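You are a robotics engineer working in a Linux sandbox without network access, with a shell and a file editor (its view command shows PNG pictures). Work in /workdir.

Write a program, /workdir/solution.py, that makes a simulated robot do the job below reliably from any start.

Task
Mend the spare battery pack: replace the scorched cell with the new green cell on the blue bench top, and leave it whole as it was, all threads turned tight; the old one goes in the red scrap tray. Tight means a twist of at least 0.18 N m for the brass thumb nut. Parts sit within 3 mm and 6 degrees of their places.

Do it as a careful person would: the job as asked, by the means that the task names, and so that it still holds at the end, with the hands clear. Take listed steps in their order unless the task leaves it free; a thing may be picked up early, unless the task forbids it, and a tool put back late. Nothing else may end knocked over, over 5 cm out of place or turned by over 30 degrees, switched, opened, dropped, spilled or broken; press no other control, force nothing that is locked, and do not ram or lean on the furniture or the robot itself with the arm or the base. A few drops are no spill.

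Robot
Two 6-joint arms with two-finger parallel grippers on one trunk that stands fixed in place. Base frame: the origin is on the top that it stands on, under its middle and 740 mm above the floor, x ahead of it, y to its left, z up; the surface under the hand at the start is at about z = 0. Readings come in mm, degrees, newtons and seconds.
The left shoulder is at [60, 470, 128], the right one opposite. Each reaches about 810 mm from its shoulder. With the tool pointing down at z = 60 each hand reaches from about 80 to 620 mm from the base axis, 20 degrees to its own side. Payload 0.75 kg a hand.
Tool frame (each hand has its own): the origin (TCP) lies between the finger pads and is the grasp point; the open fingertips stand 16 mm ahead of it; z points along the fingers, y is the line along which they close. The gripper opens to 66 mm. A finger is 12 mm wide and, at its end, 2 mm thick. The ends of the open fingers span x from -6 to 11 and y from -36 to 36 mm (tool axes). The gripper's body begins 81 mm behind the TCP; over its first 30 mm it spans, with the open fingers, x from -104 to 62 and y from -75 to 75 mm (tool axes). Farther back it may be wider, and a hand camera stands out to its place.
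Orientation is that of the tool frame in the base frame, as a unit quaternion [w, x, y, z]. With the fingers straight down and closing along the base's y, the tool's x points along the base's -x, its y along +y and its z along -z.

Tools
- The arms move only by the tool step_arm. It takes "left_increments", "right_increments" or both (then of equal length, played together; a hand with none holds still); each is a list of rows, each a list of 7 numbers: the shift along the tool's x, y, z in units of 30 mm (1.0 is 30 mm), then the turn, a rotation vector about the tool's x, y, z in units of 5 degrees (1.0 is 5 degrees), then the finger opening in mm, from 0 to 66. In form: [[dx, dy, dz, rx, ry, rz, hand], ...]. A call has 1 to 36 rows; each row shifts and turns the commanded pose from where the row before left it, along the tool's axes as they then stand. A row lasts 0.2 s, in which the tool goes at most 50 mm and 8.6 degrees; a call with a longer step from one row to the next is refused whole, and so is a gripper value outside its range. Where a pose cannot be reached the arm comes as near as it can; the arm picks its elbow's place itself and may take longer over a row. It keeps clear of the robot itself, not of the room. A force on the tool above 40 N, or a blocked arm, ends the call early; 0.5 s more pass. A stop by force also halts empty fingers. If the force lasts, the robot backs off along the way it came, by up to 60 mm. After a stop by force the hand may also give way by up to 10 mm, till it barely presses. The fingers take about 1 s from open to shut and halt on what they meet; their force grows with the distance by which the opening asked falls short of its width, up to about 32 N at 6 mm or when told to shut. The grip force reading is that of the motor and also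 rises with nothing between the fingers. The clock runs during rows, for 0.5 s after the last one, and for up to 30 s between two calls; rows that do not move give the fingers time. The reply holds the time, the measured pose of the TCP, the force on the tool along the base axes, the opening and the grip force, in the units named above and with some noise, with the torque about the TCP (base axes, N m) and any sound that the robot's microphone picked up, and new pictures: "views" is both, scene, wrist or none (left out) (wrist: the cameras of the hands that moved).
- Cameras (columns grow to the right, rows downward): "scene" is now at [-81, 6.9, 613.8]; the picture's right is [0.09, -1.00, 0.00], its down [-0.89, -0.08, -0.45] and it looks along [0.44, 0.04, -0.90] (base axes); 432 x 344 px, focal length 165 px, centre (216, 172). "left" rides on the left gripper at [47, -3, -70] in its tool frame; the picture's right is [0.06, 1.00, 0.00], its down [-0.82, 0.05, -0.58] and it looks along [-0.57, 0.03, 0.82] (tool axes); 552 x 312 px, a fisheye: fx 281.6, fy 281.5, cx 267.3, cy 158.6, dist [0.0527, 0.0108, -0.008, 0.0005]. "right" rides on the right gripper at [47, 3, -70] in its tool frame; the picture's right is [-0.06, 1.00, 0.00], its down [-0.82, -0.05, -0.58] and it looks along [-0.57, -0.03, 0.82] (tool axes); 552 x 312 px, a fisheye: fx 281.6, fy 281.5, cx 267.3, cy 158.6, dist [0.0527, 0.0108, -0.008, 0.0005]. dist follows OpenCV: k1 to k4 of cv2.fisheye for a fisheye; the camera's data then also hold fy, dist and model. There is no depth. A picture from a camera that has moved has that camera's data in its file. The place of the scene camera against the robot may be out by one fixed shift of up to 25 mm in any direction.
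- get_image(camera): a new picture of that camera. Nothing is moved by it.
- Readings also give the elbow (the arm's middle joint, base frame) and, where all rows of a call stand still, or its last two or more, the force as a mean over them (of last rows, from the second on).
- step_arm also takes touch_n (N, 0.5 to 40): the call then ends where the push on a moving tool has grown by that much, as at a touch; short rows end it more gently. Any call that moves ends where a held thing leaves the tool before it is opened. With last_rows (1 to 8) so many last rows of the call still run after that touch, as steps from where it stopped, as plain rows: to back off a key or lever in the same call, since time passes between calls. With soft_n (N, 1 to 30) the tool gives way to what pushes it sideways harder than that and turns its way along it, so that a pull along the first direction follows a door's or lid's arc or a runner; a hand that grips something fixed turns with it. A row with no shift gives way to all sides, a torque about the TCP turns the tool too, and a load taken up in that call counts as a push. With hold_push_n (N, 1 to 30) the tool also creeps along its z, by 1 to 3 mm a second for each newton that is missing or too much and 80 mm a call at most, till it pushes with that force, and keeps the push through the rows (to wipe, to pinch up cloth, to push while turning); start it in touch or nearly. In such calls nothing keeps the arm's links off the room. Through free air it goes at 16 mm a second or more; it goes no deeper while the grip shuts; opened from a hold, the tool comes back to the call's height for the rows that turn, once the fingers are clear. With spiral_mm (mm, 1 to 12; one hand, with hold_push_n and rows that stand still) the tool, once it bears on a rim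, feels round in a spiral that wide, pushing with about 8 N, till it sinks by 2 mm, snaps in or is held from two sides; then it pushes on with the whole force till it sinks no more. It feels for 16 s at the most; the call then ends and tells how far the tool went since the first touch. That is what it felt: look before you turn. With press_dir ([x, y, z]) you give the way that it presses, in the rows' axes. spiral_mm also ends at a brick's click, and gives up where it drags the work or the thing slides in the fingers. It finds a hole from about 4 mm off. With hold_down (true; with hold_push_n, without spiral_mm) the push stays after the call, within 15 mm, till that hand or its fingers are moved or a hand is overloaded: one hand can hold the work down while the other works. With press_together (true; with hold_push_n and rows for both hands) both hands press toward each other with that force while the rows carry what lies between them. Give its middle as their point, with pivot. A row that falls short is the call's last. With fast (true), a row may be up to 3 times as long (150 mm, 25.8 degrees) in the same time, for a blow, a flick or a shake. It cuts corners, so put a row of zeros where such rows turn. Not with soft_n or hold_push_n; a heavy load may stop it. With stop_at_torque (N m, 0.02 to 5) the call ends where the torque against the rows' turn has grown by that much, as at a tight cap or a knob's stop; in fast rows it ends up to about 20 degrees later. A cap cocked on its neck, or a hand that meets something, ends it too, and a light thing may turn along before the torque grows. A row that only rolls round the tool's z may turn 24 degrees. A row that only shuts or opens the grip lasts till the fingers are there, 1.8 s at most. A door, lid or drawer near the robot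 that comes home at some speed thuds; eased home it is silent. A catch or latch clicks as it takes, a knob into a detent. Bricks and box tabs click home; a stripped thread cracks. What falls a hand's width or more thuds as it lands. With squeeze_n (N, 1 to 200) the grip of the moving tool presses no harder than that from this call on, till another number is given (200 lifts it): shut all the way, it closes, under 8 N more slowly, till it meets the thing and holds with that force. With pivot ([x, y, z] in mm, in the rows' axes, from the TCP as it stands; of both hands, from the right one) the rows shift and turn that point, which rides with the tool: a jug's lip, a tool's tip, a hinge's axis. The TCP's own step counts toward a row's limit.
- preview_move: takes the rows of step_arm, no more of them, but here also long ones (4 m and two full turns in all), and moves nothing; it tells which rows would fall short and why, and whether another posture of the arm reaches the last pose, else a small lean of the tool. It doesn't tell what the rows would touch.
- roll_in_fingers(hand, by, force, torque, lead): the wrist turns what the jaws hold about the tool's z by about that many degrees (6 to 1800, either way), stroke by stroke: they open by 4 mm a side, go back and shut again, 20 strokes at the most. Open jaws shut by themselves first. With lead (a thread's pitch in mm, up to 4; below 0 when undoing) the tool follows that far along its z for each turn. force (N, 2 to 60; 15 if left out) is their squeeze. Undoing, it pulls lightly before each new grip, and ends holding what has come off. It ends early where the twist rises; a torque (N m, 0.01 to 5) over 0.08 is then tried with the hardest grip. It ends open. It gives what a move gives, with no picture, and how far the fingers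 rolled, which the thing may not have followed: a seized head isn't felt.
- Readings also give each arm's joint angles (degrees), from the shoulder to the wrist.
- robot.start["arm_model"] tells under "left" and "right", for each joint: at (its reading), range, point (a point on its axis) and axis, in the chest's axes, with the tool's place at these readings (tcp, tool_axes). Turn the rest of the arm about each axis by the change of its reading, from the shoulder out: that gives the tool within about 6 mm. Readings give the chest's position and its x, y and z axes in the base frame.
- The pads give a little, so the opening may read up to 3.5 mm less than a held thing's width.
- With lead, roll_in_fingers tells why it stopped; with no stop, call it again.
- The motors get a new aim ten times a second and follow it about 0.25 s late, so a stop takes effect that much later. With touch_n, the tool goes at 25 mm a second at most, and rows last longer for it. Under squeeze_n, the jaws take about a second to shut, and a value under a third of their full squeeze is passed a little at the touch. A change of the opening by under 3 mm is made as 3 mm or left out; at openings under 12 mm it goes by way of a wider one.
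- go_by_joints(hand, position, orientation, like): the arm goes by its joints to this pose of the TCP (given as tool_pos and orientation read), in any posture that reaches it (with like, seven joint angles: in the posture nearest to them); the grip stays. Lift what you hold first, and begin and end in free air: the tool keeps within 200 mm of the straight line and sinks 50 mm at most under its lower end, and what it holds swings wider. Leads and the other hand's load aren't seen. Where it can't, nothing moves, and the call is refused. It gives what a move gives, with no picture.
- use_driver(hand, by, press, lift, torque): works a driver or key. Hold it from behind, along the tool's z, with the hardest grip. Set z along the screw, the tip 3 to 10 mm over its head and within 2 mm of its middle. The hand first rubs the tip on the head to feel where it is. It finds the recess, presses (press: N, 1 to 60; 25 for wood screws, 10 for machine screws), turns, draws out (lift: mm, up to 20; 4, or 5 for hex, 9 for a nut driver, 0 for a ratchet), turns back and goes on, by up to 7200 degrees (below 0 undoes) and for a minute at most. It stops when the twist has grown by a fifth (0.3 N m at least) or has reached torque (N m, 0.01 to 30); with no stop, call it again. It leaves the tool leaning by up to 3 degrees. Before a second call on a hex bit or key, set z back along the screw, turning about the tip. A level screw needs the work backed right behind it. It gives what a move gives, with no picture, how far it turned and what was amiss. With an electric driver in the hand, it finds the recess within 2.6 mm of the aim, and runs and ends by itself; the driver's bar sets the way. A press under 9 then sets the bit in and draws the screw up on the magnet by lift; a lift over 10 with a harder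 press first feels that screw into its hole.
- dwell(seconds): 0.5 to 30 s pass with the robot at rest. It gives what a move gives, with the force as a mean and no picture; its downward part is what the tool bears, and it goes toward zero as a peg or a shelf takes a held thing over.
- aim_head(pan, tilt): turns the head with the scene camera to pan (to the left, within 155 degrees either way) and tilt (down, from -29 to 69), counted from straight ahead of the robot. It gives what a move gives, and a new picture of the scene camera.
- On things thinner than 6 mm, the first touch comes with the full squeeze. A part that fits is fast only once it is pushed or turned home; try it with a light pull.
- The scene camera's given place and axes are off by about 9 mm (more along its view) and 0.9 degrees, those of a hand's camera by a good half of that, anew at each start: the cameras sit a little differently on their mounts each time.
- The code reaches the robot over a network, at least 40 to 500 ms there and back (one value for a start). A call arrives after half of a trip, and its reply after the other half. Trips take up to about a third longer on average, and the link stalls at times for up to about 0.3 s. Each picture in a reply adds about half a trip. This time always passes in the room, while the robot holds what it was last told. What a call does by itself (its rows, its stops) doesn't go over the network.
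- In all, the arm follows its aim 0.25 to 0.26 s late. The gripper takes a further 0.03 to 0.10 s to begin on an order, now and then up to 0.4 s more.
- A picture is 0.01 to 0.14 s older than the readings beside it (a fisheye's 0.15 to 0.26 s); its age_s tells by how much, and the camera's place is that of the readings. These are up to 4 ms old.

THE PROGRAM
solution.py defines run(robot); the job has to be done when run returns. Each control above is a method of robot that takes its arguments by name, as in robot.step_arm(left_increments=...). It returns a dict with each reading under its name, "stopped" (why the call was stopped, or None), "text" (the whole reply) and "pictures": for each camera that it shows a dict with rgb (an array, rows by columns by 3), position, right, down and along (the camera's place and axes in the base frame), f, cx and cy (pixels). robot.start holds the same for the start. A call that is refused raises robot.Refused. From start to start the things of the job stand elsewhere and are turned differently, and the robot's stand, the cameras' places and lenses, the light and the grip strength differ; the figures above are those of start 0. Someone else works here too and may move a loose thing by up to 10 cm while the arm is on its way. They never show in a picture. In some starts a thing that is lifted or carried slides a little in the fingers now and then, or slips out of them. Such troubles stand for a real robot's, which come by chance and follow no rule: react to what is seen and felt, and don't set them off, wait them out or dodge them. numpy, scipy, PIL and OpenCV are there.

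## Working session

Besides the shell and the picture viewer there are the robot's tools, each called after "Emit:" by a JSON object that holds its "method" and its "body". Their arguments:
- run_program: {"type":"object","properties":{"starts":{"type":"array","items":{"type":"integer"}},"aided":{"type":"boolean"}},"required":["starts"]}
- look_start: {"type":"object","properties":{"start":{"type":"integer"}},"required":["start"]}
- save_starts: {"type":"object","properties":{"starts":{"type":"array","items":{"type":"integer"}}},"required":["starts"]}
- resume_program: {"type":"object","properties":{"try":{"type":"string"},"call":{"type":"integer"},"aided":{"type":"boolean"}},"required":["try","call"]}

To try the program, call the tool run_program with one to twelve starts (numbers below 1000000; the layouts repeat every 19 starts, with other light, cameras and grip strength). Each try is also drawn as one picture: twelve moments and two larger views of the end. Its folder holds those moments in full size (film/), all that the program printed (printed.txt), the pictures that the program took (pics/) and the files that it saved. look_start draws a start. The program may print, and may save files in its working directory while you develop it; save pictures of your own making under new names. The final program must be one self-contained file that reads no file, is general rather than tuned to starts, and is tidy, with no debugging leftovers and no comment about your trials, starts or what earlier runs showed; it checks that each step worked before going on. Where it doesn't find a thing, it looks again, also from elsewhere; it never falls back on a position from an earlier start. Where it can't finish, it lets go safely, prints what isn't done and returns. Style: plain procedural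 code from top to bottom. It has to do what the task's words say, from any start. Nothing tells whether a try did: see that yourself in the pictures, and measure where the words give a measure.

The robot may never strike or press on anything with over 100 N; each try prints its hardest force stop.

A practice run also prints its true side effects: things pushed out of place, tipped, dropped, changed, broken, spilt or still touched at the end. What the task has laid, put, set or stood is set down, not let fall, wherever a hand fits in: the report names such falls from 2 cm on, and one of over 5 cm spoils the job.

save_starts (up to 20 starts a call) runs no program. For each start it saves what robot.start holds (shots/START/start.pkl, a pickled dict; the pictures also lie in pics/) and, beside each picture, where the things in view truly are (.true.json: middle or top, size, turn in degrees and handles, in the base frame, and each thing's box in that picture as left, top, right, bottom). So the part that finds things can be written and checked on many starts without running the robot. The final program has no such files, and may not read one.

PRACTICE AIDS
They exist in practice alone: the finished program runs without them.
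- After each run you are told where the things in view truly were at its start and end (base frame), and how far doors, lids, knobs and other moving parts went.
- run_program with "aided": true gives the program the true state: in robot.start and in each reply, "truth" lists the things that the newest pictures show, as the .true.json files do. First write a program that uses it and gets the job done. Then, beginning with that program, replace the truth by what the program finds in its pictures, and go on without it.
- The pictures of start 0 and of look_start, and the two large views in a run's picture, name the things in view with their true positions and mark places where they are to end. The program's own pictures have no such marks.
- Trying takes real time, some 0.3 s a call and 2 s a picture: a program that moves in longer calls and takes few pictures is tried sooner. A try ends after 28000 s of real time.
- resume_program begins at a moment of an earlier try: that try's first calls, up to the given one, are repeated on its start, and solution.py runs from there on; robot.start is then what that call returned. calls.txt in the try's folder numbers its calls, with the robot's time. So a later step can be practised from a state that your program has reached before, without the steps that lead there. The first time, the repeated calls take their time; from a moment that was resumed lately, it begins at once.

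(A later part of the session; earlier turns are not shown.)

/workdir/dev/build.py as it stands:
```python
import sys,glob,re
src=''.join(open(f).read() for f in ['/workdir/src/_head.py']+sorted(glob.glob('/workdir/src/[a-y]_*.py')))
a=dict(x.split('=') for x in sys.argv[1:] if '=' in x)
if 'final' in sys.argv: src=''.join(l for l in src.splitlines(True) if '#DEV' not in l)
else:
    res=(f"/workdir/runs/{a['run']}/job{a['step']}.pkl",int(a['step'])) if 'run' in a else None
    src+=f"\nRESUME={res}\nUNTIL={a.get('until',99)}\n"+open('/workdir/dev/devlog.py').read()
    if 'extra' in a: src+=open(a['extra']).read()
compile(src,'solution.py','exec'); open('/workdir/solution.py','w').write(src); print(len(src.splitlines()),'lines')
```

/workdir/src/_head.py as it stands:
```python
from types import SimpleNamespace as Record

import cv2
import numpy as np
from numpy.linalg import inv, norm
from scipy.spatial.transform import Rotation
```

```bash
cd /workdir; cat src/i_handle.py src/j_nuts.py
```

```text
# ------------------------------------------------------------------ handling parts

# For each kind of thing: the tool's height over its foot, its width, the opening to come with, its top.
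GRIPS = {"nut": (20.0, 26.0, 42.0, 16.0), "hood": (95.0, 55.0, 66.0, 102.0), "board": (26.5, 24.0, 42.0, 23.0),
         "spacer": (18.5, 44.0, 60.0, 14.0), "old cell": (67.0, 32.0, 48.0, 70.0),
         "new cell": (67.0, 32.0, 48.0, 70.0)}
# How high over its seat a part first meets the studs or the cup's rim.
ENTRIES = {"nut": 4.0, "hood": 13.0, "board": 36.5, "spacer": 42.0, "new cell": 14.0}
# Shifts (along, across) and turns with which a part that does not go in is tried again.
FEELS = ((0, 0, 0), (0, 0, 0), (1.1, 0, 0), (-1.1, 0, 0), (0, 1.1, 0), (0, -1.1, 0), (0, 0, 0.7), (0, 0, -0.7),
         (1.3, 1.3, 0), (-1.3, -1.3, 0), (1.3, -1.3, 0), (-1.3, 1.3, 0))


class Dropped(Trouble):
    """The thing is not in the fingers."""


def dress_pack(job):
    """Give the pack the shape that it has with the parts now on it."""
    inner = [disc(16, CUP_TOP, 83.4, x=x, weight=0.2) for k, x in enumerate(SLOT_X) if k != job.empty_slot]
    shape = BASE + inner
    for name in ("spacer", "board", "hood"):
        part = job.parts[name]
        if part.spot is not None:
            shape = (BASE if name == "hood" else shape) + lifted(part.shape, SEAT[name], weight=0.25)
    for nut in job.nuts:
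        if nut.spot is not None:
            shape = shape + lifted(NUT, nut.spot[2, 3], nut.spot[0, 3], weight=0.5)
    job.pack.shape = shape
    job.left.tracking = job.right.tracking = False


def key_points(thing):
    return np.array([(x, 0, 8) for x in STUD_X] if thing.turns == 180 else [(0, 0, 0)], float)


def top_grip(name, yaw, pitch):
    """The tool's pose in a thing's axes when it holds it from above."""
    return tool_pose((0, 0, GRIPS[name][0]), yaw, pitch) @ pose((-2.5, 0, 0))


def best_grip(arm, name, place, lift):
    """The grip along a thing's length that the arm reaches best, there and lifted."""
    pitches = {"hood": (10, 18), "nut": (0,)}.get(name, (0, 10, 18))
    grips = [top_grip(name, yaw, pitch) for yaw in (0, 180) for pitch in pitches]

    def cost(grip):
        goal = place @ grip
        strain = strain_of(arm, goal) + strain_of(arm, raised(goal, lift))
        return strain + (0.05 * abs(joints_for(arm, goal)[5]) if strain < 1000 else 0) + 30 * abs(grip[2, 0])

    return min(grips, key=cost)


def refresh(job, arm, thing, picture):
    """Update a thing's pose from a picture, by way of the pack if it sits there."""
    if thing.spot is None:
        return locate(arm, picture, thing) is not None
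    found = locate(arm, picture, job.pack) is not None
    thing.pose = job.pack.pose @ thing.spot
    return found


def approach(job, arm, thing, grip, clearance):
    """Bring the open hand round a thing, looking at it anew on the way. grip() is its pose in the thing's axes."""
    if thing.spot is not None:
        thing.pose = job.pack.pose @ thing.spot
    for _ in range(6):
        goal = thing.pose @ grip()
        move_over(arm, raised(goal, clearance + 45))
        if not refresh(job, arm, thing, look(arm)):
            seek(arm, thing if thing.spot is None else job.pack)
            thing.pose = thing.pose if thing.spot is None else job.pack.pose @ thing.spot
            continue
        if norm(gap(goal, thing.pose @ grip())[:3]) > 20:
            continue
        for _ in range(3):
            goal = thing.pose @ grip()
            settle(arm, raised(goal, clearance), 0.9)
            if not refresh(job, arm, thing, look(arm)):
                break
            miss = norm(gap(goal, thing.pose @ grip())[:3])
            if miss < 2.0 and glide(arm, thing.pose @ grip()) < 4:
                return
            if not 2.0 <= miss <= 10:
                break
        shift(arm, (0, 0, 40))
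    raise Trouble(f"the hand does not get round the {thing.name}")


def holds(arm, name):
    return -4.5 < arm.width - GRIPS[name][1] < 2.0


def close_on(arm, thing):
    set_opening(arm, 0.0, squeeze_n=200)
    if not holds(arm, thing.name):
        set_opening(arm, GRIPS[thing.name][2])
        return False
    arm.load, arm.hold = thing, inv(tool_now(arm)) @ thing.pose
    return True


def check_load(arm):
    """Take a picture and see how the load sits; returns the picture with the load masked out."""
    for _ in range(2):
        picture = look(arm)
        if not holds(arm, arm.load.name):
            break
        if locate_load(arm, picture):
            mask_load(arm, picture)
            return picture
    if holds(arm, arm.load.name):
        mask_load(arm, picture)
        return picture
    thing, arm.load = arm.load, None
    thing.pose = tool_now(arm) @ arm.hold
    raise Dropped(f"the {thing.name} slipped out of the {arm.name} hand")


def release(arm):
    thing, arm.load = arm.load, None
    thing.pose = tool_now(arm) @ arm.hold
    set_opening(arm, GRIPS[thing.name][2])


def pick(job, arm, thing, grip):
    """Take a thing up and lift it clear of the studs."""
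    _, _, opening, top = GRIPS[thing.name]
    for _ in range(3):
        set_opening(arm, max(opening, 56.0))
        approach(job, arm, thing, grip, top - GRIPS[thing.name][0] + 26)
        if close_on(arm, thing):
            break
        shift(arm, (0, 0, 40))
    else:
        raise Trouble(f"the {thing.name} cannot be gripped")
    check_load(arm)
    lift_off(job, arm)


def lift_off(job, arm):
    thing = arm.load
    on_pack, thing.spot = thing.spot is not None, None
    if thing.name == "old cell" and on_pack:
        job.empty_slot = job.slot
    shift(arm, (0, 0, STUD_TOP + 22 - thing.pose[2, 3] if on_pack else 25), 12.0)
    if on_pack:
        dress_pack(job)
    check_load(arm)


def set_down(arm, place):
    move_over(arm, raised(place @ inv(arm.hold), 32))
    check_load(arm)
    glide(arm, raised(place @ inv(arm.hold), -0.5), 12.0)
    name = arm.load.name
    release(arm)
    shift(arm, (0, 0, GRIPS[name][3] - GRIPS[name][0] + 70))


def park(job, arm):
    thing = arm.load
    set_down(arm, free_spot(job, arm))
    thing.yaw = heading(tool_now(arm)) + 180
    if not locate(arm, look(arm), thing):
        seek(arm, thing)


def sight_pack(job, arm, spot, height):
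    """With the load in hand, find the pack afresh from over the place where the load goes."""
    for attempt in range(5):
        goal = raised(job.pack.pose @ spot @ inv(arm.hold), height)
        views = [goal @ pose((-22, 0, 0))]
        if arm.load.turns == 180:
            views = [pose(goal[:3, 3], rotation((0, 0, roll)) @ goal[:3, :3]) @ pose((15, 0, 0)) for roll in (65, -65)]
            views.sort(key=lambda view: strain_of(arm, view) - norm(placed(view, (-104, 0, 0))[:2]).clip(0, 150))
        before = job.pack.pose
        move_over(arm, raised(views[attempt % len(views)], 15 * attempt))
        if locate(arm, check_load(arm), job.pack) and norm(gap(before, job.pack.pose)[:2]) < 15:
            return
    raise Trouble(f"the pack does not show beside the {arm.load.name}")


def lagging(arm, place):
    """How far the held thing, by a fresh picture, stays above a pose at its higher end."""
    check_load(arm)
    points = key_points(arm.load)
    return (placed(tool_now(arm) @ arm.hold, points) - placed(place, points))[:, 2].max()


def insert(job, arm, spot):
    """Lower the held part onto its seat in the pack, feeling for the way in, and let go."""
    thing = arm.load
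    entry, over = ENTRIES[thing.name], STUD_TOP + 10 - spot[2, 3]
    for number, (along, across, yaw) in enumerate(FEELS):
        if number % 4 == 0:
            sight_pack(job, arm, spot, over + 16)
            move_over_studs(arm, raised(job.pack.pose @ spot @ inv(arm.hold), over + 8))
        place = job.pack.pose @ spot @ flat(along, across, 0, yaw)
        points = placed(arm.hold, key_points(thing))
        if thing.name == "hood" and (tool_now(arm) @ arm.hold)[2, 3] > 90:
            settle(arm, raised(place @ inv(arm.hold), over - 4), 0.5, points)
        else:
            settle(arm, raised(place @ inv(arm.hold), entry + 4), 0.35, points)
        glide(arm, raised(place @ inv(arm.hold), max(entry - 5, -0.7)))
        if lagging(arm, raised(place, max(entry - 5, 0))) < 2.4:
            if entry > 5:
                glide(arm, raised(place @ inv(arm.hold), -0.7))
            if entry < 5 or lagging(arm, place) < 2.0:
                break
        log_note('blocked', number)  #DEV
        low = (tool_now(arm) @ arm.hold)[2, 3] - spot[2, 3]
        shift(arm, (0, 0, over + 10 - low if number % 4 == 3 or low > entry + 8 else entry + 8 - low), 10.0)
        check_load(arm)
    else:
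        raise Trouble(f"the {thing.name} does not go onto its seat")
    release(arm)
    shift(arm, (0, 0, GRIPS[thing.name][3] - GRIPS[thing.name][0] + 70))
    thing.spot = spot


def move_over_studs(arm, goal):
    travel(arm, raised(goal, sag_allowance(arm, goal)))


def sits_right(job, arm, thing):
    """Does a picture show the part on its seat?"""
    picture = look(arm)
    dress_pack(job)
    if not refresh(job, arm, thing, picture):
        return False
    seat = thing.pose
    if not locate(arm, picture, thing, 12):
        return False
    offsets = placed(thing.pose, key_points(thing)) - placed(seat, key_points(thing))
    log_note('sits', thing.name, offsets.ravel())  #DEV
    return abs(offsets).max() < 2.8

# ------------------------------------------------------------------ the thumb nuts

TIGHT_READING = 0.30


def nut_arm(job, stud_x):
    point = placed(job.pack.pose, (stud_x, 0, 0))
    left, right = radius_of(job.left, point), radius_of(job.right, point)
    return job.left if left < 480 or left < right else job.right


def rolled_grip(arm, nut, roll):
    """The grip on a nut's axis at which the last joint reads about roll."""
    yaw = bearing(arm, nut.pose[:3, 3]) + roll + arm.errors[5] - heading(nut.pose)
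    return tool_pose((0, 0, GRIPS["nut"][0]), yaw)


def roll_range(arm, nut):
    """The widest span of the last joint over which the gripper's body keeps clear of the trunk."""
    rolls = np.arange(-155, 156, 5.0)
    trunk = np.array([inv(nut.pose @ rolled_grip(arm, nut, roll))[:2, 3] for roll in rolls])
    clear = norm(trunk - np.clip(trunk, (-90, -55), (50, 55)), axis=1) > 40
    ends = np.flatnonzero(np.diff(np.r_[False, clear, False])).reshape(-1, 2)
    if not len(ends):
        raise Trouble("a nut is too near the robot's trunk")
    first, last = ends[np.diff(ends).argmax()]
    return rolls[first], rolls[last - 1]


def nut_height(job, arm, nut):
    """Rise off a nut on its stud and measure by a picture how high it sits; None if it is not there."""
    shift(arm, (0, 0, 30))
    picture = look(arm)
    if not refresh(job, arm, nut, picture):
        return None
    nut.doubt = np.array([0.5, 0.5, 3, 0.5, 0.5, 1])
    found = locate(arm, picture, nut, 8)
    nut.doubt = new_thing("nut", NUT, 0).doubt
    place = inv(job.pack.pose) @ nut.pose
    log_note('nut height', place[:3, 3], found is not None)  #DEV
    if not found or norm(place[:2, 3] - nut.spot[:2, 3]) > 2.5:
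        return None
    nut.spot = flat(nut.spot[0, 3], 0, np.clip(place[2, 3], SEAT["nut"], NUT_REST))
    dress_pack(job)
    return place[2, 3]


def turn_nut(job, arm, nut, turns):
    """Turn a nut stroke by stroke, down the stud if turns > 0; True once the twist rises on the way down."""
    low, high = roll_range(arm, nut)
    set_opening(arm, 56.0)
    approach(job, arm, nut, lambda: rolled_grip(arm, nut, high if turns > 0 else low), 22)
    stroke, height = np.sign(turns) * (high - low), nut.spot[2, 3]
    for _ in range(int(np.ceil(360 * turns / stroke))):
        set_opening(arm, 0.0, squeeze_n=25)
        if not holds(arm, "nut"):
            set_opening(arm, 42.0)
            return False
        play(arm, roll_rows(arm, stroke), **({"stop_at_torque": 0.1} if turns > 0 else {}))
        if arm.stopped:
            set_opening(arm, 38.0)
            nut.spot = flat(nut.spot[0, 3], 0, height)
            return turns > 0
        sink = height - np.clip(height - stroke / 360, SEAT["nut"], NUT_REST)
        height, arm.opening = height - sink, 38.0
        play(arm, still(arm) + [[0, 0, sink / 30, 0, 0, 0, arm.opening]] + roll_rows(arm, -stroke))
        arm.aim = arm.joints if arm.stopped else reach_for(
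            arm, raised(forward(arm, arm.aim + arm.errors[:6]), -sink))
    nut.spot = flat(nut.spot[0, 3], 0, height)
    return False


def unscrew(job, arm, nut):
    for _ in range(4):
        turn_nut(job, arm, nut, nut.spot[2, 3] - NUT_REST - 0.7)
        height = nut_height(job, arm, nut)
        if height is not None and height > NUT_REST - 1.2:
            return
    raise Trouble("a nut does not come undone")


def tighten(job, arm, nut):
    """Twist a seated nut in small steps, with the hardest grip, until the reading shows it tight."""
    low, high = roll_range(arm, nut)
    set_opening(arm, 56.0)
    approach(job, arm, nut, lambda: rolled_grip(arm, nut, min(high, (low + high) / 2 + 40)), 22)
    for _ in range(4):
        start, most = arm.aim, 0.0
        set_opening(arm, 0.0, squeeze_n=200)
        for _ in range(20):
            play(arm, roll_rows(arm, 3) + still(arm, 3))
            arm.aim = arm.joints if arm.stopped else arm.aim - (0, 0, 0, 0, 0, 3)
            most = max(most, -arm.twist)
            log_note('twist', round(arm.twist, 2), arm.joints[5], arm.width)  #DEV
            if most >= TIGHT_READING or most > 0.2 and -arm.twist < most - 0.08 or arm.stopped:
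                break
        set_opening(arm, 38.0)
        if most >= TIGHT_READING:
            return True
        drive(arm, start)
    return most > 0.25


def screw_down(job, arm, nut):
    for _ in range(4):
        seated = turn_nut(job, arm, nut, nut.spot[2, 3] - SEAT["nut"] + 2.0)
        height = nut_height(job, arm, nut)
        if seated and height is not None and height < SEAT["nut"] + 1.5 and tighten(job, arm, nut):
            shift(arm, (0, 0, 45))
            return
    raise Trouble("a nut does not turn tight")
```

```bash
cd /workdir; cat src/k_cells.py src/l_run.py; cat dev/core.py; cat dev/mont.py; ls runs; cat shots/0/pics/000_scene.true.json | head -80
```

```text
# ------------------------------------------------------------------ the cells
# A cell's z points along it, to the end that is up in the pack.

HANDOVER = pose((200, 30, 200), (-45, 0, 0)) @ flat(0, 0, -CELL_LENGTH / 2)
SIDE_GRIP = tool_pose((-6, 0, 19), 0, 90)
LYING = pose(turn=(0, 90, 0)) @ flat(0, 0, -CELL_LENGTH / 2)


def read_slots(job):
    """Find the scorched cell's slot and, from its neighbours, whether the red end belongs up there."""
    arm, pack = job.left, job.pack
    ring = np.array([placed(flat(0, 0, 83.6, yaw), (10.5, 0, 0)) for yaw in range(0, 360, 12)])
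    votes = {colour: np.zeros(4) for colour in ("red", "dark", "seen")}
    for roll, offset in ((0, (-20, 0)), (60, (-20, 0)), (-60, (-40, 0)), (110, (0, 0)), (-110, (0, 0))):
        view = viewpoint(arm, placed(pack.pose, (0, 0, 80)), roll, offset, 235)
        if strain_of(arm, view) > 15:
            continue
        move_over(arm, view)
        picture = look(arm)
        if not locate(arm, picture, pack):
            continue
        for k, x in enumerate(SLOT_X):
            pixels = project(picture, placed(inv(camera_of(arm, picture)) @ pack.pose, ring + (x, 0, 0)))
            red = colour_votes(picture, "red", pixels) > 0.5
            dull = sample(picture.rgb, pixels).max(2) < 0.75 * np.median(picture.rgb[picture.colours["blue"], 1])
            clear = sample(picture.clear, pixels) > 0.99
            votes["red"][k] += (red & ~dull).sum()
            votes["dark"][k] += (dull & clear).sum()
            votes["seen"][k] += clear.sum()
        log_note('slots', votes)  #DEV
        if votes["seen"].min() >= 20:
            dark, red = votes["dark"] / votes["seen"], votes["red"] / votes["seen"]
            slot = int(dark.argmax())
            same = np.array([(k - slot) % 2 == 0 for k in range(4) if k != slot])
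            says_up = (np.delete(red, slot) > 0.4) == same
            if dark[slot] > 0.6 and np.delete(dark, slot).max() < 0.4 and len(set(says_up)) == 1:
                return slot, bool(says_up[0])
    raise Trouble("the scorched cell cannot be told from the others")


def hand_over(job, giver, taker, left_grip):
    """Pass the cell between the hands over the middle of the bench."""
    cell = giver.load
    grips = {"left": left_grip, "right": flat(0, 0, 0, 90) @ SIDE_GRIP}
    yaw = heading(grips[giver.name] @ giver.hold)
    set_opening(taker, 58.0)
    move_over(taker, HANDOVER @ grips[taker.name] @ pose((0, 0, -130)))
    move_over(giver, HANDOVER @ flat(0, 0, 0, yaw) @ inv(giver.hold))
    check_load(giver)
    giver.hold = giver.hold @ flat(0, 0, 0, -yaw)
    cell.pose, cell.doubt = tool_now(giver) @ giver.hold, np.array([8, 8, 5, 2, 2, 2])
    for standoff in (70, 95, 55, 110):
        travel(taker, cell.pose @ grips[taker.name] @ pose((0, 0, -standoff)))
        if locate(taker, look(taker), cell, 40):
            break
    else:
        raise Trouble(f"the {taker.name} hand does not see the {cell.name}")
    for _ in range(3):
        goal = cell.pose @ grips[taker.name]
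        settle(taker, goal @ pose((0, 0, -36)), 1.0, back=-8 * goal[:3, 2])
        if locate(taker, look(taker), cell, 12) and norm(gap(goal, cell.pose @ grips[taker.name])[:3]) < 2.5:
            break
    glide(taker, cell.pose @ grips[taker.name])
    if not close_on(taker, cell):
        raise Trouble(f"the {taker.name} hand does not get hold of the {cell.name}")
    giver.load = None
    set_opening(giver, 58.0)
    shift(giver, -110 * tool_now(giver)[:3, 2], 25.0)
    cell.doubt = new_thing(cell.name, cell.shape, 0).doubt
    check_load(taker)


def exchange_cells(job):
    left, right, pack = job.left, job.right, job.pack
    job.slot, red_up = read_slots(job)
    spot = flat(SLOT_X[job.slot], 0, SEAT["cell"])
    grip = best_grip(left, "old cell", pack.pose @ spot, SAFE_HEIGHT - SEAT["cell"])
    left_grip = flat(0, 0, 0, -heading(grip) + 180) @ grip

    old = new_thing("old cell", OLD_CELL, 0)
    old.spot = spot
    pick(job, left, old, lambda: grip)
    hand_over(job, left, right, left_grip)
    tray = new_thing("scrap tray", TRAY, 180)
    find_on_bench(right, tray, flat(250, -250))
    places = [tray.pose @ flat(0, 0, TRAY_FLOOR + 16, yaw) @ LYING @ flat(0, 0, 0, -90) for yaw in (0, 180)]
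    set_down(right, min(places, key=lambda place: abs(reach_for(right, place @ inv(right.hold))[5])))

    shape = NEW_CELL if red_up else [Record(**{**vars(b), "bottom": CELL_LENGTH - b.top,
                                               "top": CELL_LENGTH - b.bottom}) for b in NEW_CELL]
    new = new_thing("new cell", shape, 360)
    find_on_bench(right, new, flat(200, -150, CRADLE_HEIGHT) @ LYING)
    for _ in range(3):
        set_opening(right, 44.0)
        approach(job, right, new, lambda: SIDE_GRIP, 38)
        if close_on(right, new):
            break
        shift(right, (0, 0, 50))
    else:
        raise Trouble("the new cell cannot be gripped")
    new.turns = 0
    lift_off(job, right)
    hand_over(job, right, left, left_grip)
    go_home(right)
    insert(job, left, spot @ flat(0, 0, 0, heading(grip @ left.hold)))
    job.empty_slot = None
    log_note('cell sits', sits_right(job, left, new))  #DEV


def find_on_bench(arm, thing, around):
    seek(arm, thing, around)

# ------------------------------------------------------------------ the job

def new_job(robot):
    job = Record(left=new_arm(robot, "left"), right=new_arm(robot, "right"), pack=new_thing("pack", BASE, 180),
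                 free=np.zeros(GRID.shape[:2], bool), slot=None, empty_slot=None)
    job.pack.doubt = np.array([8, 8, 0.3, 0.15, 0.15, 4])
    job.parts = {name: new_thing(name, shape, 180)
                 for name, shape in (("spacer", SPACER), ("board", BOARD), ("hood", HOOD))}
    job.nuts = [new_thing("nut", NUT, 0) for _ in STUD_X]
    for name, part in job.parts.items():
        part.spot = flat(0, 0, SEAT[name])
    for nut, x in zip(job.nuts, STUD_X):
        nut.spot, nut.stud_x = flat(x, 0, SEAT["nut"]), x
    dress_pack(job)
    return job


def other(job, arm):
    return job.right if arm is job.left else job.left


def use(job, arm):
    """Get the other arm out of the way."""
    if radius_of(other(job, arm), tool_now(other(job, arm))[:3, 3]) > 260 or tool_now(other(job, arm))[2, 3] < 280:
        go_home(other(job, arm))
    return arm


def look_round(job):
    go_home(job.right)
    survey(job, job.left)
    go_home(job.left)
    survey(job, job.right)
    for thing in [*job.parts.values(), *job.nuts]:
        thing.pose = job.pack.pose @ thing.spot


def take_off_nut(job, nut):
    arm = nut.arm = use(job, nut_arm(job, nut.stud_x))
    unscrew(job, arm, nut)
    low, high = roll_range(arm, nut)
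    pick(job, arm, nut, lambda: rolled_grip(arm, nut, np.clip(0, low, high)) @ pose((-2, 0, 0)))
    park(job, arm)


def take_off(job, part):
    arm = use(job, job.left)
    part.grip = best_grip(arm, part.name, job.pack.pose @ part.spot, SAFE_HEIGHT - SEAT[part.name])
    pick(job, arm, part, lambda: part.grip)
    park(job, arm)


def put_back(job, part):
    arm = use(job, job.left)
    pick(job, arm, part, lambda: part.grip)
    insert(job, arm, flat(0, 0, SEAT[part.name]))
    if not sits_right(job, arm, part):
        raise Trouble(f"the {part.name} does not sit right")


def put_back_nut(job, nut):
    arm = use(job, nut.arm)
    grip = inv(nut.pose) @ tool_pose(nut.pose[:3, 3] + (0, 0, GRIPS["nut"][0]), nut.yaw) @ pose((-2, 0, 0))
    pick(job, arm, nut, lambda: grip)
    spot = flat(nut.stud_x, 0, NUT_REST)
    nut.pose = job.pack.pose @ spot
    low, high = roll_range(arm, nut)
    insert(job, arm, spot @ flat(0, 0, 0, heading(rolled_grip(arm, nut, np.clip(0, low, high)) @ arm.hold)))
    nut.spot = spot
    dress_pack(job)
    screw_down(job, arm, nut)


def steps_of(job):
    parts = job.parts
    return [("look round", look_round, ()),
            *(("take off a nut", take_off_nut, (nut,)) for nut in job.nuts),
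            *((f"take off the {name}", take_off, (parts[name],)) for name in ("hood", "board", "spacer")),
            ("exchange the cells", exchange_cells, ()),
            *((f"put back the {name}", put_back, (parts[name],)) for name in ("spacer", "board", "hood")),
            *(("screw on a nut", put_back_nut, (nut,)) for nut in job.nuts)]


def run(robot):
    job = new_job(robot)
    job = dev_start(robot, job)  #DEV
    steps = steps_of(job)
    for number, (_, step, things) in enumerate(steps):
        if dev_skip(job, number, _): continue  #DEV
        try:
            step(job, *things)
        except (Trouble, robot.Refused) as trouble:
            print(f"Stopped: {trouble}. Not done: {', '.join(name for name, _, _ in steps[number:])}.")
            return
    go_home(job.left)
    go_home(job.right)
    print("The pack is mended.")
import pickle,glob,sys,time
for f in ['_head']+sorted(p.split('/')[-1][:-3] for p in glob.glob('/workdir/src/[a-y]_*.py')): exec(compile(open(f'/workdir/src/{f}.py').read(),f,'exec'))
np.set_printoptions(suppress=True, precision=2, linewidth=200)
sys.path.insert(0,'/workdir/dev')
from mont import mont
def ovl(pic,pts,rel,s=2,img=None,col=(0,255,0)):
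    if img is None: img=cv2.resize(np.ascontiguousarray(pic.lens['rgb'][...,::-1]),None,fx=s,fy=s,interpolation=cv2.INTER_CUBIC)
    X=placed(rel,pts)
    for u in (project(pic,X[X[:,2]>1])+.5)*s-.5: cv2.circle(img,tuple(int(v) for v in np.round(np.clip(u,-1e3,1e4)*16)),10,col,-1,cv2.LINE_AA,4)
    return img
def flipall(ims): return [np.ascontiguousarray(i[::-1,::-1]) for i in ims]
def dataset(run,h,start=None):
    L=pickle.load(open(f'/workdir/runs/{run}/log.pkl','rb')); st=L[0] if start is None else pickle.load(open(f'/workdir/shots/{start}/start.pkl','rb'))
    arm=new_arm(Record(start=st),h); P=[]
    for i,r in enumerate(L[1:]):
        if h in r.get('pictures',{}):
            take_readings(arm,r.get('state',r)); p=new_picture(arm,r['pictures'][h]); p.i=i+1; p.truth=r.get('truth'); P.append(p)
    return arm,P
DEBUG=False
import sys, cv2, numpy as np
def mont(files, out, cols=2, scale=1.5, rot=True, label=True):
    ims=[]
    for f in files:
        a=cv2.imread(f) if isinstance(f,str) else f
        if isinstance(f,str) and rot and ('left' in f or 'right' in f): a=a[::-1,::-1].copy()
        a=cv2.resize(a,None,fx=scale,fy=scale,interpolation=cv2.INTER_CUBIC if scale>=1 else cv2.INTER_AREA)
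        if label and isinstance(f,str): cv2.putText(a,f.split('/')[-1][:-4],(4,16),cv2.FONT_HERSHEY_SIMPLEX,0.55,(0,255,255),1,cv2.LINE_AA)
        ims.append(a)
    H=max(i.shape[0] for i in ims); W=max(i.shape[1] for i in ims)
    rows=(len(ims)+cols-1)//cols
    M=np.zeros((rows*H,cols*W,3),np.uint8)
    for k,a in enumerate(ims):
        M[k//cols*H:k//cols*H+a.shape[0],k%cols*W:k%cols*W+a.shape[1]]=a
    cv2.imwrite(out,M)
if __name__=='__main__':
    import argparse
    p=argparse.ArgumentParser(); p.add_argument('files',nargs='+'); p.add_argument('-o',default='/workdir/dev/a.png'); p.add_argument('-c',type=int,default=2); p.add_argument('-s',type=float,default=1.5); p.add_argument('--norot',action='store_true')
    a=p.parse_args(); mont(a.files,a.o,a.c,a.s,not a.norot)
002_start1
003_start7
004_start7
005_start0
005_start16
005_start4
006_start0
007_start0
008_start0
009_start0
010_start0
011_start0
012_start0
013_start0
014_start0
015_start0
016_start0
017_start0
018_start0
{"time_s": 0.0, "things": [{"name": "battery pack base", "centre": [175.0, 52.0, 63.0], "size": [240.0, 92.0, 126.0], "yaw": -95.0, "tilt": 0, "foot_top_z": [0.0, 126.0], "box": [178, 170, 242, 197]}, {"name": "green cell", "centre": [302.0, -79.0, 22.0], "size": [32.0, 32.0, 70.0], "yaw": -90.0, "tilt": 90, "foot_top_z": [5.0, 39.0], "box": [241, 145, 249, 163]}, {"name": "battery pack hood", "centre": [175.0, 52.0, 65.0], "size": [221.0, 55.0, 102.0], "yaw": -95.0, "tilt": 0, "foot_top_z": [14.0, 116.0], "box": [176, 156, 243, 191]}, {"name": "brass thumb nut", "centre": [183.0, 144.0, 124.0], "size": [26.0, 26.0, 16.0], "yaw": -95.0, "tilt": 0, "foot_top_z": [116.0, 132.0], "box": [178, 158, 187, 166]}, {"name": "brass thumb nut", "centre": [166.0, -39.0, 124.0], "size": [26.0, 26.0, 16.0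], "yaw": -95.0, "tilt": 0, "foot_top_z": [116.0, 132.0], "box": [233, 166, 241, 175]}, {"name": "scrap", "top": [340.0, -205.0, 4.0], "size": [104.0, 124.0], "yaw": -90.0}, {"name": "battery leaflet", "centre": [499.0, 217.0, 133.0], "size": [420.0, 193.0, 265.0], "yaw": -82.0, "tilt": 0, "foot_top_z": [0.0, 265.0], "box": [119, 52, 229, 136]}, {"name": "red scrap tray", "centre": [340.0, -205.0, 16.0], "size": [110.0, 130.0, 32.0], "yaw": -90.0, "tilt": 0, "foot_top_z": [0.0, 32.0], "box": [261, 135, 290, 165]}, {"name": "bench meter range knob", "centre": [474.0, 529.0, 50.0], "handles": [[475.0, 529.0, 50.0]], "moves": "turns", "axis": [1.0, 0.09, 0.0], "pivot": [485.0, 530.0, 50.0], "now": 0.0, "shut_open": [0.0, 180.0], "box": [112, 107, 121, 116]}]}
```

View /workdir/start0/pics/000_scene.png

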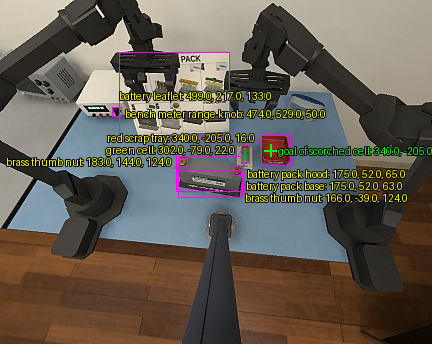

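```bash
cd /workdir; python3 dev/build.py
```

```text
1501 lines
```

Emit:
{"method": "run_program", "body": {"starts": [0,4,1], "aided": true}}

```text
start 0: the program ran to its end; ended at 304 s after 143 calls; force stops 0; side effects: none; picture: runs/019_start0/film.png
truly, at the start (base frame, mm): battery pack base middle [175.0, 52.0, 63.0], turned -95.0 degrees; green cell middle [302.0, -79.0, 22.0], turned -90.0 degrees; battery pack hood middle [175.0, 52.0, 65.0], turned -95.0 degrees; brass thumb nut middle [183.0, 144.0, 124.0], turned -95.0 degrees; brass thumb nut middle [166.0, -39.0, 124.0], turned -95.0 degrees; scrap top [340.0, -205.0, 4.0], turned -90.0 degrees; battery leaflet middle [499.0, 217.0, 133.0], turned -82.0 degrees; red scrap tray middle [340.0, -205.0, 16.0], turned -90.0 degrees; bench meter range knob middle [474.0, 529.0, 50.0], turned to 0.0 degrees (shut 0.0, open 180.0)
truly, at the end (base frame, mm): battery pack base middle [175.0, 52.0, 63.0], turned -95.0 degrees; green cell middle [302.0, -79.0, 22.0], turned -90.0 degrees; battery pack hood middle [175.0, 52.0, 65.0], turned -95.0 degrees; brass thumb nut middle [183.0, 144.0, 124.0], turned -95.0 degrees; brass thumb nut middle [166.0, -40.0, 130.0], turned -143.0 degrees; scrap top [340.0, -205.0, 4.0], turned -90.0 degrees; red scrap tray middle [340.0, -205.0, 16.0], turned -90.0 degrees; bench meter range knob middle [474.0, 529.0, 50.0], turned to 0.0 degrees (shut 0.0, open 180.0); battery leaflet middle [499.0, 217.0, 133.0], turned -82.0 degrees; bench meter middle [596.0, 600.0, 45.0], turned -85.0 degrees
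truly, parts that move: bench meter range knob turns from 0 (shut) to 180 (open) degrees: 0 at the start, 0 to 0 on the way, 0 at the end
pack [166.1  54.4  -0. ] 85.5 d [-0.17  0.18  0.01 -0.01  0.01  0.09] 0.75/0.95/85t 0.76/0.94/86 0.76/0.94/84 e [0.59 0.04 0.02 0.33 0.82 4.71]
  [59] r settle 1 [ 0.78 -0.65 -0.85  0.01 -0.02 -0.12] F [0.4, 1.4, 2.9]
  [60] r pack [166.1  54.4  -0. ] 85.5 d [-0.06  0.02 -0.    0.    0.01 -0.  ] 0.69/0.96/66t 0.71/0.96/68 0.71/0.96/68 e [0.57 0.04 0.03 0.34 0.82 4.71]
  [62] r settle glide [1.1  0.03 0.48 0.16 0.03 0.2 ] F [1.5, 1.0, 2.5]
  [88] r NO pack 0.46/0.95/33 0.42/0.95/28 0.33/0.94/20t
  [91] r pack [165.7  51.9   0. ] 86.0 d [-0.37 -2.51  0.05 -0.02  0.04  0.49] 0.55/0.96/54 0.55/0.96/54 0.52/0.97/45t e [0.57 0.08 0.02 0.31 0.79 4.72]
  [96] r settle 1 [-0.08  0.33  0.09  0.41  0.05  0.17] F [1.3, 6.1, 1.1]
  [97] r NO pack 0.49/0.96/40 0.43/0.96/33 0.38/0.96/28t
  [100] r pack [165.7  52.    0. ] 86.0 d [-0.    0.08  0.02 -0.01  0.02  0.06] 0.55/0.99/53t 0.55/0.99/54 0.55/0.98/54 e [0.55 0.08 0.02 0.28 0.79 4.72]
  [105] r settle 1 [-0.75  0.04 -1.47 -0.45 -0.12  0.14] F [0.5, 5.6, 2.2]
  [106] r NO pack 0.38/0.95/30t 0.41/0.96/32 0.40/0.96/30
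  [109] r pack [165.7  52.    0. ] 86.1 d [-0.01  0.06  0.01 -0.01  0.01  0.05] 0.57/1.00/58t 0.57/0.99/58 0.57/0.99/57 e [0.54 0.09 0.02 0.27 0.78 4.72]
  [114] r settle 1 [ 0.81  0.42  0.67 -0.12 -0.   -0.09] F [0.6, 5.6, 2.1]
  [115] r NO pack 0.41/0.94/35t 0.45/0.94/38 0.44/0.94/38
  [118] r pack [165.7  52.1   0. ] 86.1 d [ 0.02  0.03  0.01 -0.01  0.    0.06] 0.57/0.95/56t 0.56/0.94/56 0.57/0.94/55 e [0.54 0.09 0.02 0.27 0.77 4.72]
  [123] r settle 1 [-0.01 -0.19  0.77 -0.24 -0.32  0.23] F [0.9, 2.4, 2.4]
  [124] r NO pack 0.49/0.96/40 0.42/0.95/34t 0.49/0.96/39
  [127] r pack [165.8  52.1   0. ] 86.2 d [ 0.05  0.03 -0.   -0.   -0.    0.04] 0.53/0.98/51t 0.54/0.97/52 0.55/0.96/51 e [0.54 0.09 0.02 0.28 0.77 4.72]
  [132] r settle 1 [-0.02 -0.03 -0.07 -0.05  0.09  0.05] F [1.3, 3.3, 2.1]
  [133] r NO pack 0.47/0.95/38 0.44/0.94/37 0.37/0.95/28t
  [136] r pack [165.7  52.1   0. ] 86.2 d [-0.06  0.01  0.   -0.01  0.    0.01] 0.57/0.96/56t 0.57/0.95/56 0.56/0.95/54 e [0.54 0.1  0.01 0.27 0.76 4.72]
  [141] r settle 1 [ 0.   -0.24 -1.23 -0.2  -0.19  0.21] F [0.8, 4.0, 2.4]
  [142] r NO pack 0.48/0.96/37 0.48/0.96/36 0.37/0.95/28t
Stopped: the hand does not get round the nut. Not done: take off a nut, take off a nut, take off the hood, take off the board, take off the spacer, exchange the cells, put back the spacer, put back the board, put back the hood, screw on a nut, screw on a nut.
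end call 143 t 303.6

start 4: the program ran to its end; ended at 309 s after 116 calls; force stops 0; side effects: none; picture: runs/019_start4/film.png
truly, at the start (base frame, mm): battery pack base middle [207.0, 92.0, 63.0], turned -51.0 degrees; green cell middle [252.0, -179.0, 22.0], turned -90.0 degrees; battery pack hood middle [207.0, 93.0, 65.0], turned -51.0 degrees; brass thumb nut middle [149.0, 164.0, 124.0], turned -51.0 degrees; brass thumb nut middle [264.0, 21.0, 124.0], turned -51.0 degrees; scrap top [290.0, -305.0, 4.0], turned -90.0 degrees; battery leaflet middle [546.0, 68.0, 133.0], turned -85.0 degrees; bench meter range knob middle [424.0, 429.0, 50.0], turned to 0.0 degrees (shut 0.0, open 180.0); red scrap tray middle [290.0, -305.0, 16.0], turned -90.0 degrees
truly, at the end (base frame, mm): battery pack base middle [207.0, 93.0, 63.0], turned -51.0 degrees; green cell middle [252.0, -179.0, 22.0], turned -90.0 degrees; battery pack hood middle [207.0, 93.0, 65.0], turned -51.0 degrees; brass thumb nut middle [149.0, 165.0, 130.0], turned -119.0 degrees; brass thumb nut middle [264.0, 21.0, 124.0], turned -51.0 degrees; scrap top [290.0, -305.0, 4.0], turned -90.0 degrees; red scrap tray middle [290.0, -305.0, 16.0], turned -90.0 degrees; safety goggles middle [560.0, -470.0, 37.0], turned -115.0 degrees; bench meter range knob middle [424.0, 429.0, 50.0], turned to 0.0 degrees (shut 0.0, open 180.0); battery leaflet middle [546.0, 68.0, 133.0], turned -85.0 degrees
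truly, parts that move: bench meter range knob turns from 0 (shut) to 180 (open) degrees: 0 at the start, 0 to 0 on the way, 0 at the end
0.   -0.08] 0.84/0.76/371t 0.85/0.77/372 0.84/0.77/372 e [-0.15 -0.21  0.04  0.86 -0.67  2.07]
== 1 take off a nut call 38 t 111.6 cpu 43
  [42] l pack [207.1  93.9  -0.1] -50.7 d [-0.11 -0.38 -0.02 -0.02 -0.    0.14] 0.77/0.99/93t 0.79/0.99/102 0.79/0.99/102 e [-1.05 -0.49  0.35  1.76  0.81 -1.48]
  [47] l settle 1 [ 0.67 -0.74 -1.13  0.27  0.04  0.08] F [-0.6, -1.9, 2.7]
  [48] l pack [207.2  94.   -0.1] -50.7 d [ 0.04  0.06  0.    0.01 -0.   -0.  ] 0.70/0.95/73t 0.70/0.95/74 0.70/0.95/72 e [-1.04 -0.48  0.35  1.76  0.81 -1.48]
  [50] l settle glide [ 0.37  0.6   1.37 -0.15 -0.09  0.07] F [0.5, -1.7, 1.8]
  [76] l NO pack 0.43/0.96/24t 0.37/0.97/23 0.37/0.97/21
  [79] l NO pack 0.48/0.98/50 0.47/0.98/50 0.45/0.98/41t
  [81] l pack [207.2  93.9  -0.1] -50.7 d [ 0.04 -0.08 -0.01 -0.01 -0.   -0.03] 0.63/0.95/206t 0.65/0.95/215 0.64/0.95/212 e [-1.06 -0.38  0.35  1.66  0.71 -1.37]
  [83] l NO pack 0.45/0.98/44t 0.46/0.98/48 0.46/0.98/48
  [85] l pack [207.2  93.8  -0.1] -50.7 d [ 0.04 -0.08 -0.   -0.    0.    0.01] 0.65/0.96/269t 0.64/0.96/267 0.64/0.96/266 e [-1.05 -0.35  0.36  1.63  0.71 -1.35]
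  [87] l pack [197.2  88.7  -0.1] -57.7 d [-10.06  -5.1   -0.    -0.02   0.03  -7.03] 0.49/0.98/50t 0.50/0.98/54 0.49/0.98/53 e [-0.96 -0.34  0.35  1.57  0.7  -1.35]
  [92] l settle 1 [-0.19  0.57  1.67 -0.25 -0.17 -0.28] F [0.1, -0.3, 1.8]
  [93] l NO pack 0.38/0.98/29 0.39/0.98/29 0.39/0.93/21t
  [96] l pack [197.   88.6  -0.1] -57.7 d [-0.13 -0.1   0.   -0.    0.02  0.03] 0.45/0.98/45 0.45/0.98/44 0.50/0.94/37t e [-0.9  -0.34  0.37  1.54  0.69 -1.35]
  [101] l settle 1 [-0.06 -0.01  1.73 -0.49 -0.03  0.13] F [0.6, -0.9, 2.1]
  [102] l NO pack 0.41/0.98/29 0.39/0.98/28 0.39/0.94/21t
  [105] l NO pack 0.45/0.98/44 0.45/0.98/43 0.45/0.98/42
  [107] l pack [206.4  93.5  -0.1] -50.8 d [ 9.33  4.86  0.    0.01 -0.01  6.87] 0.67/0.87/290 0.67/0.87/286 0.27/0.55/26 e [-0.9  -0.35  0.37  1.58  0.68 -1.35]
  [109] l pack [204.6  94.4  -0.1] -50.9 d [-1.78  0.94  0.01  0.04 -0.04 -0.08] 0.49/0.98/49t 0.50/0.98/53 0.50/0.98/52 e [-0.75 -0.35  0.35  1.68  0.63 -1.38]
  [114] l settle 1 [ 0.25  0.63  1.54 -0.26 -0.09 -0.17] F [-0.5, -0.6, 2.8]
  [115] l NO pack 0.38/0.98/28t 0.41/0.98/31 0.41/0.98/31
Stopped: the hand does not get round the nut. Not done: take off a nut, take off a nut, take off the hood, take off the board, take off the spacer, exchange the cells, put back the spacer, put back the board, put back the hood, screw on a nut, screw on a nut.
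end call 116 t 309.4

start 1: the program ran to its end; ended at 757 s after 394 calls; force stops 0; side effects: bp scorched is still touched; picture: runs/019_start1/film.png
truly, at the start (base frame, mm): battery pack base middle [254.0, 160.0, 63.0], turned -130.0 degrees; green cell middle [302.0, -79.0, 22.0], turned -90.0 degrees; battery pack hood middle [254.0, 160.0, 65.0], turned -130.0 degrees; brass thumb nut middle [313.0, 231.0, 124.0], turned -130.0 degrees; brass thumb nut middle [195.0, 90.0, 124.0], turned -130.0 degrees; scrap top [340.0, -205.0, 4.0], turned -90.0 degrees; bench meter range knob middle [474.0, 529.0, 50.0], turned to 0.0 degrees (shut 0.0, open 180.0); red scrap tray middle [340.0, -205.0, 16.0], turned -90.0 degrees; safety goggles middle [610.0, -370.0, 37.0], turned -115.0 degrees
truly, at the end (base frame, mm): battery pack base middle [254.0, 160.0, 63.0], turned -130.0 degrees; green cell middle [293.0, 206.0, 49.0], turned -130.0 degrees; green cell middle [267.0, 176.0, 49.0], turned -130.0 degrees; green cell middle [302.0, -79.0, 22.0], turned -90.0 degrees; green cell middle [215.0, 115.0, 49.0], turned -130.0 degrees; yellow cell spacer middle [479.0, 329.0, 7.0], turned -139.0 degrees; contact board middle [299.0, 678.0, 11.0], turned -29.0 degrees; battery pack hood middle [338.0, 488.0, 51.0], turned -29.0 degrees; brass thumb nut middle [356.0, 371.0, 8.0], turned -158.0 degrees; brass thumb nut middle [71.0, 203.0, 8.0], turned -66.0 degrees; scorched cell middle [202.0, 32.0, 185.0], turned 0.0 degrees; scrap top [340.0, -205.0, 4.0], turned -90.0 degrees; red scrap tray middle [340.0, -205.0, 16.0], turned -90.0 degrees; battery leaflet middle [558.0, -13.0, 133.0], turned -79.0 degrees
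truly, parts that move: bench meter range knob turns from 0 (shut) to 180 (open) degrees: 0 at the start, 0 to 0 on the way, 0 at the end
call 332 t 659.5 cpu 132
  [337] l pack [254.7 161.2  -0.2] 49.2 d [-0.05  0.23 -0.06 -0.   -0.01  0.04] 0.87/0.85/314 0.86/0.85/315 0.87/0.85/315 e [ 1.2   0.58 -0.53 -3.08  0.14 -1.46]
  [342] l settle 1 [-0.26  0.58 -0.01  0.09  0.14  0.08] F [0.0, -0.6, 2.7]
  [343] l pack [254.7 161.1  -0.2] 49.2 d [-0.03 -0.04 -0.03 -0.01 -0.01 -0.05] 0.83/0.54/291t 0.81/0.54/289 0.81/0.54/287 e [ 1.19  0.57 -0.51 -3.07  0.15 -1.45]
  [345] l settle glide [ 0.34  0.48  0.33  0.19  0.1  -0.13] F [0.9, 0.1, 1.5]
  [347] l hold spacer w 43.3 [-0.07  0.49  0.23  0.18 -0.03  0.12] 0.89/0.92/314
  [349] l hold spacer w 43.3 [-0.07 -0.01  0.11  0.16 -0.07  0.04] 0.89/0.90/309
  [353] l hold spacer w 43.3 [-0.02  0.02 -0.05 -0.09 -0.   -0.05] 0.90/0.82/314
  [356] l settle glide [ 0.29 -0.14 -0.13 -0.19 -0.32 -0.  ] F [0.2, -0.9, 2.0]
  [359] l spacer [480.3 329.9  -0.8] 40.1 d [-0.05  0.13 -0.17 -0.03  0.24  0.08] 0.98/1.00/230 0.98/1.00/230 0.98/1.00/229
== 6 exchange the cells call 359 t 700.9 cpu 141
  [362] l pack [254.1 160.4  -0.2] 49.2 d [-0.6  -0.73  0.06  0.08  0.04 -0.03] 0.90/0.89/615 0.91/0.89/617 0.90/0.89/615 e [ 1.18  0.57 -0.52 -3.06  0.05 -1.45]
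  [362] slots {'red': array([ 0.,  0.,  0., 30.]), 'dark': array([ 0., 30.,  0.,  0.]), 'seen': array([30., 30., 30., 30.])}
  [366] l pack [254.8 160.3  -0.1] 49.2 d [ 0.73 -0.12  0.02  0.    0.05  0.08] 0.88/0.75/308t 0.89/0.75/318 0.89/0.75/315 e [ 1.25  0.59 -0.49 -3.11  0.01 -1.37]
  [371] l settle 1 [ 0.54  0.62 -2.17  0.18  0.22  0.15] F [0.5, -1.6, 2.5]
  [372] l pack [255.  160.3  -0.1] 49.2 d [ 0.16 -0.01 -0.01 -0.01  0.01 -0.02] 0.90/0.40/288t 0.90/0.40/290 0.48/0.37/90 e [ 1.26  0.56 -0.48 -3.14 -0.01 -1.37]
  [374] l settle glide [ 1.07  0.89  1.58 -0.13 -0.21  0.02] F [0.0, -0.7, 2.4]
  [376] l hold old cell w 31.2 NO 0.63/0.33/51 0.61/0.16/47 0.49/0.20/36
  [377] l hold old cell w 31.2 NO 0.63/0.30/50 0.49/0.22/36 0.62/0.14/49
  [379] l hold old cell w 31.2 NO 0.89/-0.04/105
  [380] l hold old cell w 31.2 NO 0.89/-0.01/106
  [385] l hold old cell w 31.2 NO 0.90/0.30/110
  [386] l hold old cell w 31.2 NO 0.90/0.32/110
  [388] r NO old cell 0.72/0.05/58 0.77/-0.05/66
  [390] r NO old cell 0.76/-0.02/65 0.75/-0.02/65
  [392] r NO old cell 0.82/-0.21/76 0.73/-0.10/60
  [394] r NO old cell 0.75/0.07/63 0.76/0.07/65
Stopped: the right hand does not see the old cell. Not done: exchange the cells, put back the spacer, put back the board, put back the hood, screw on a nut, screw on a nut.
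end call 394 t 757.2
```

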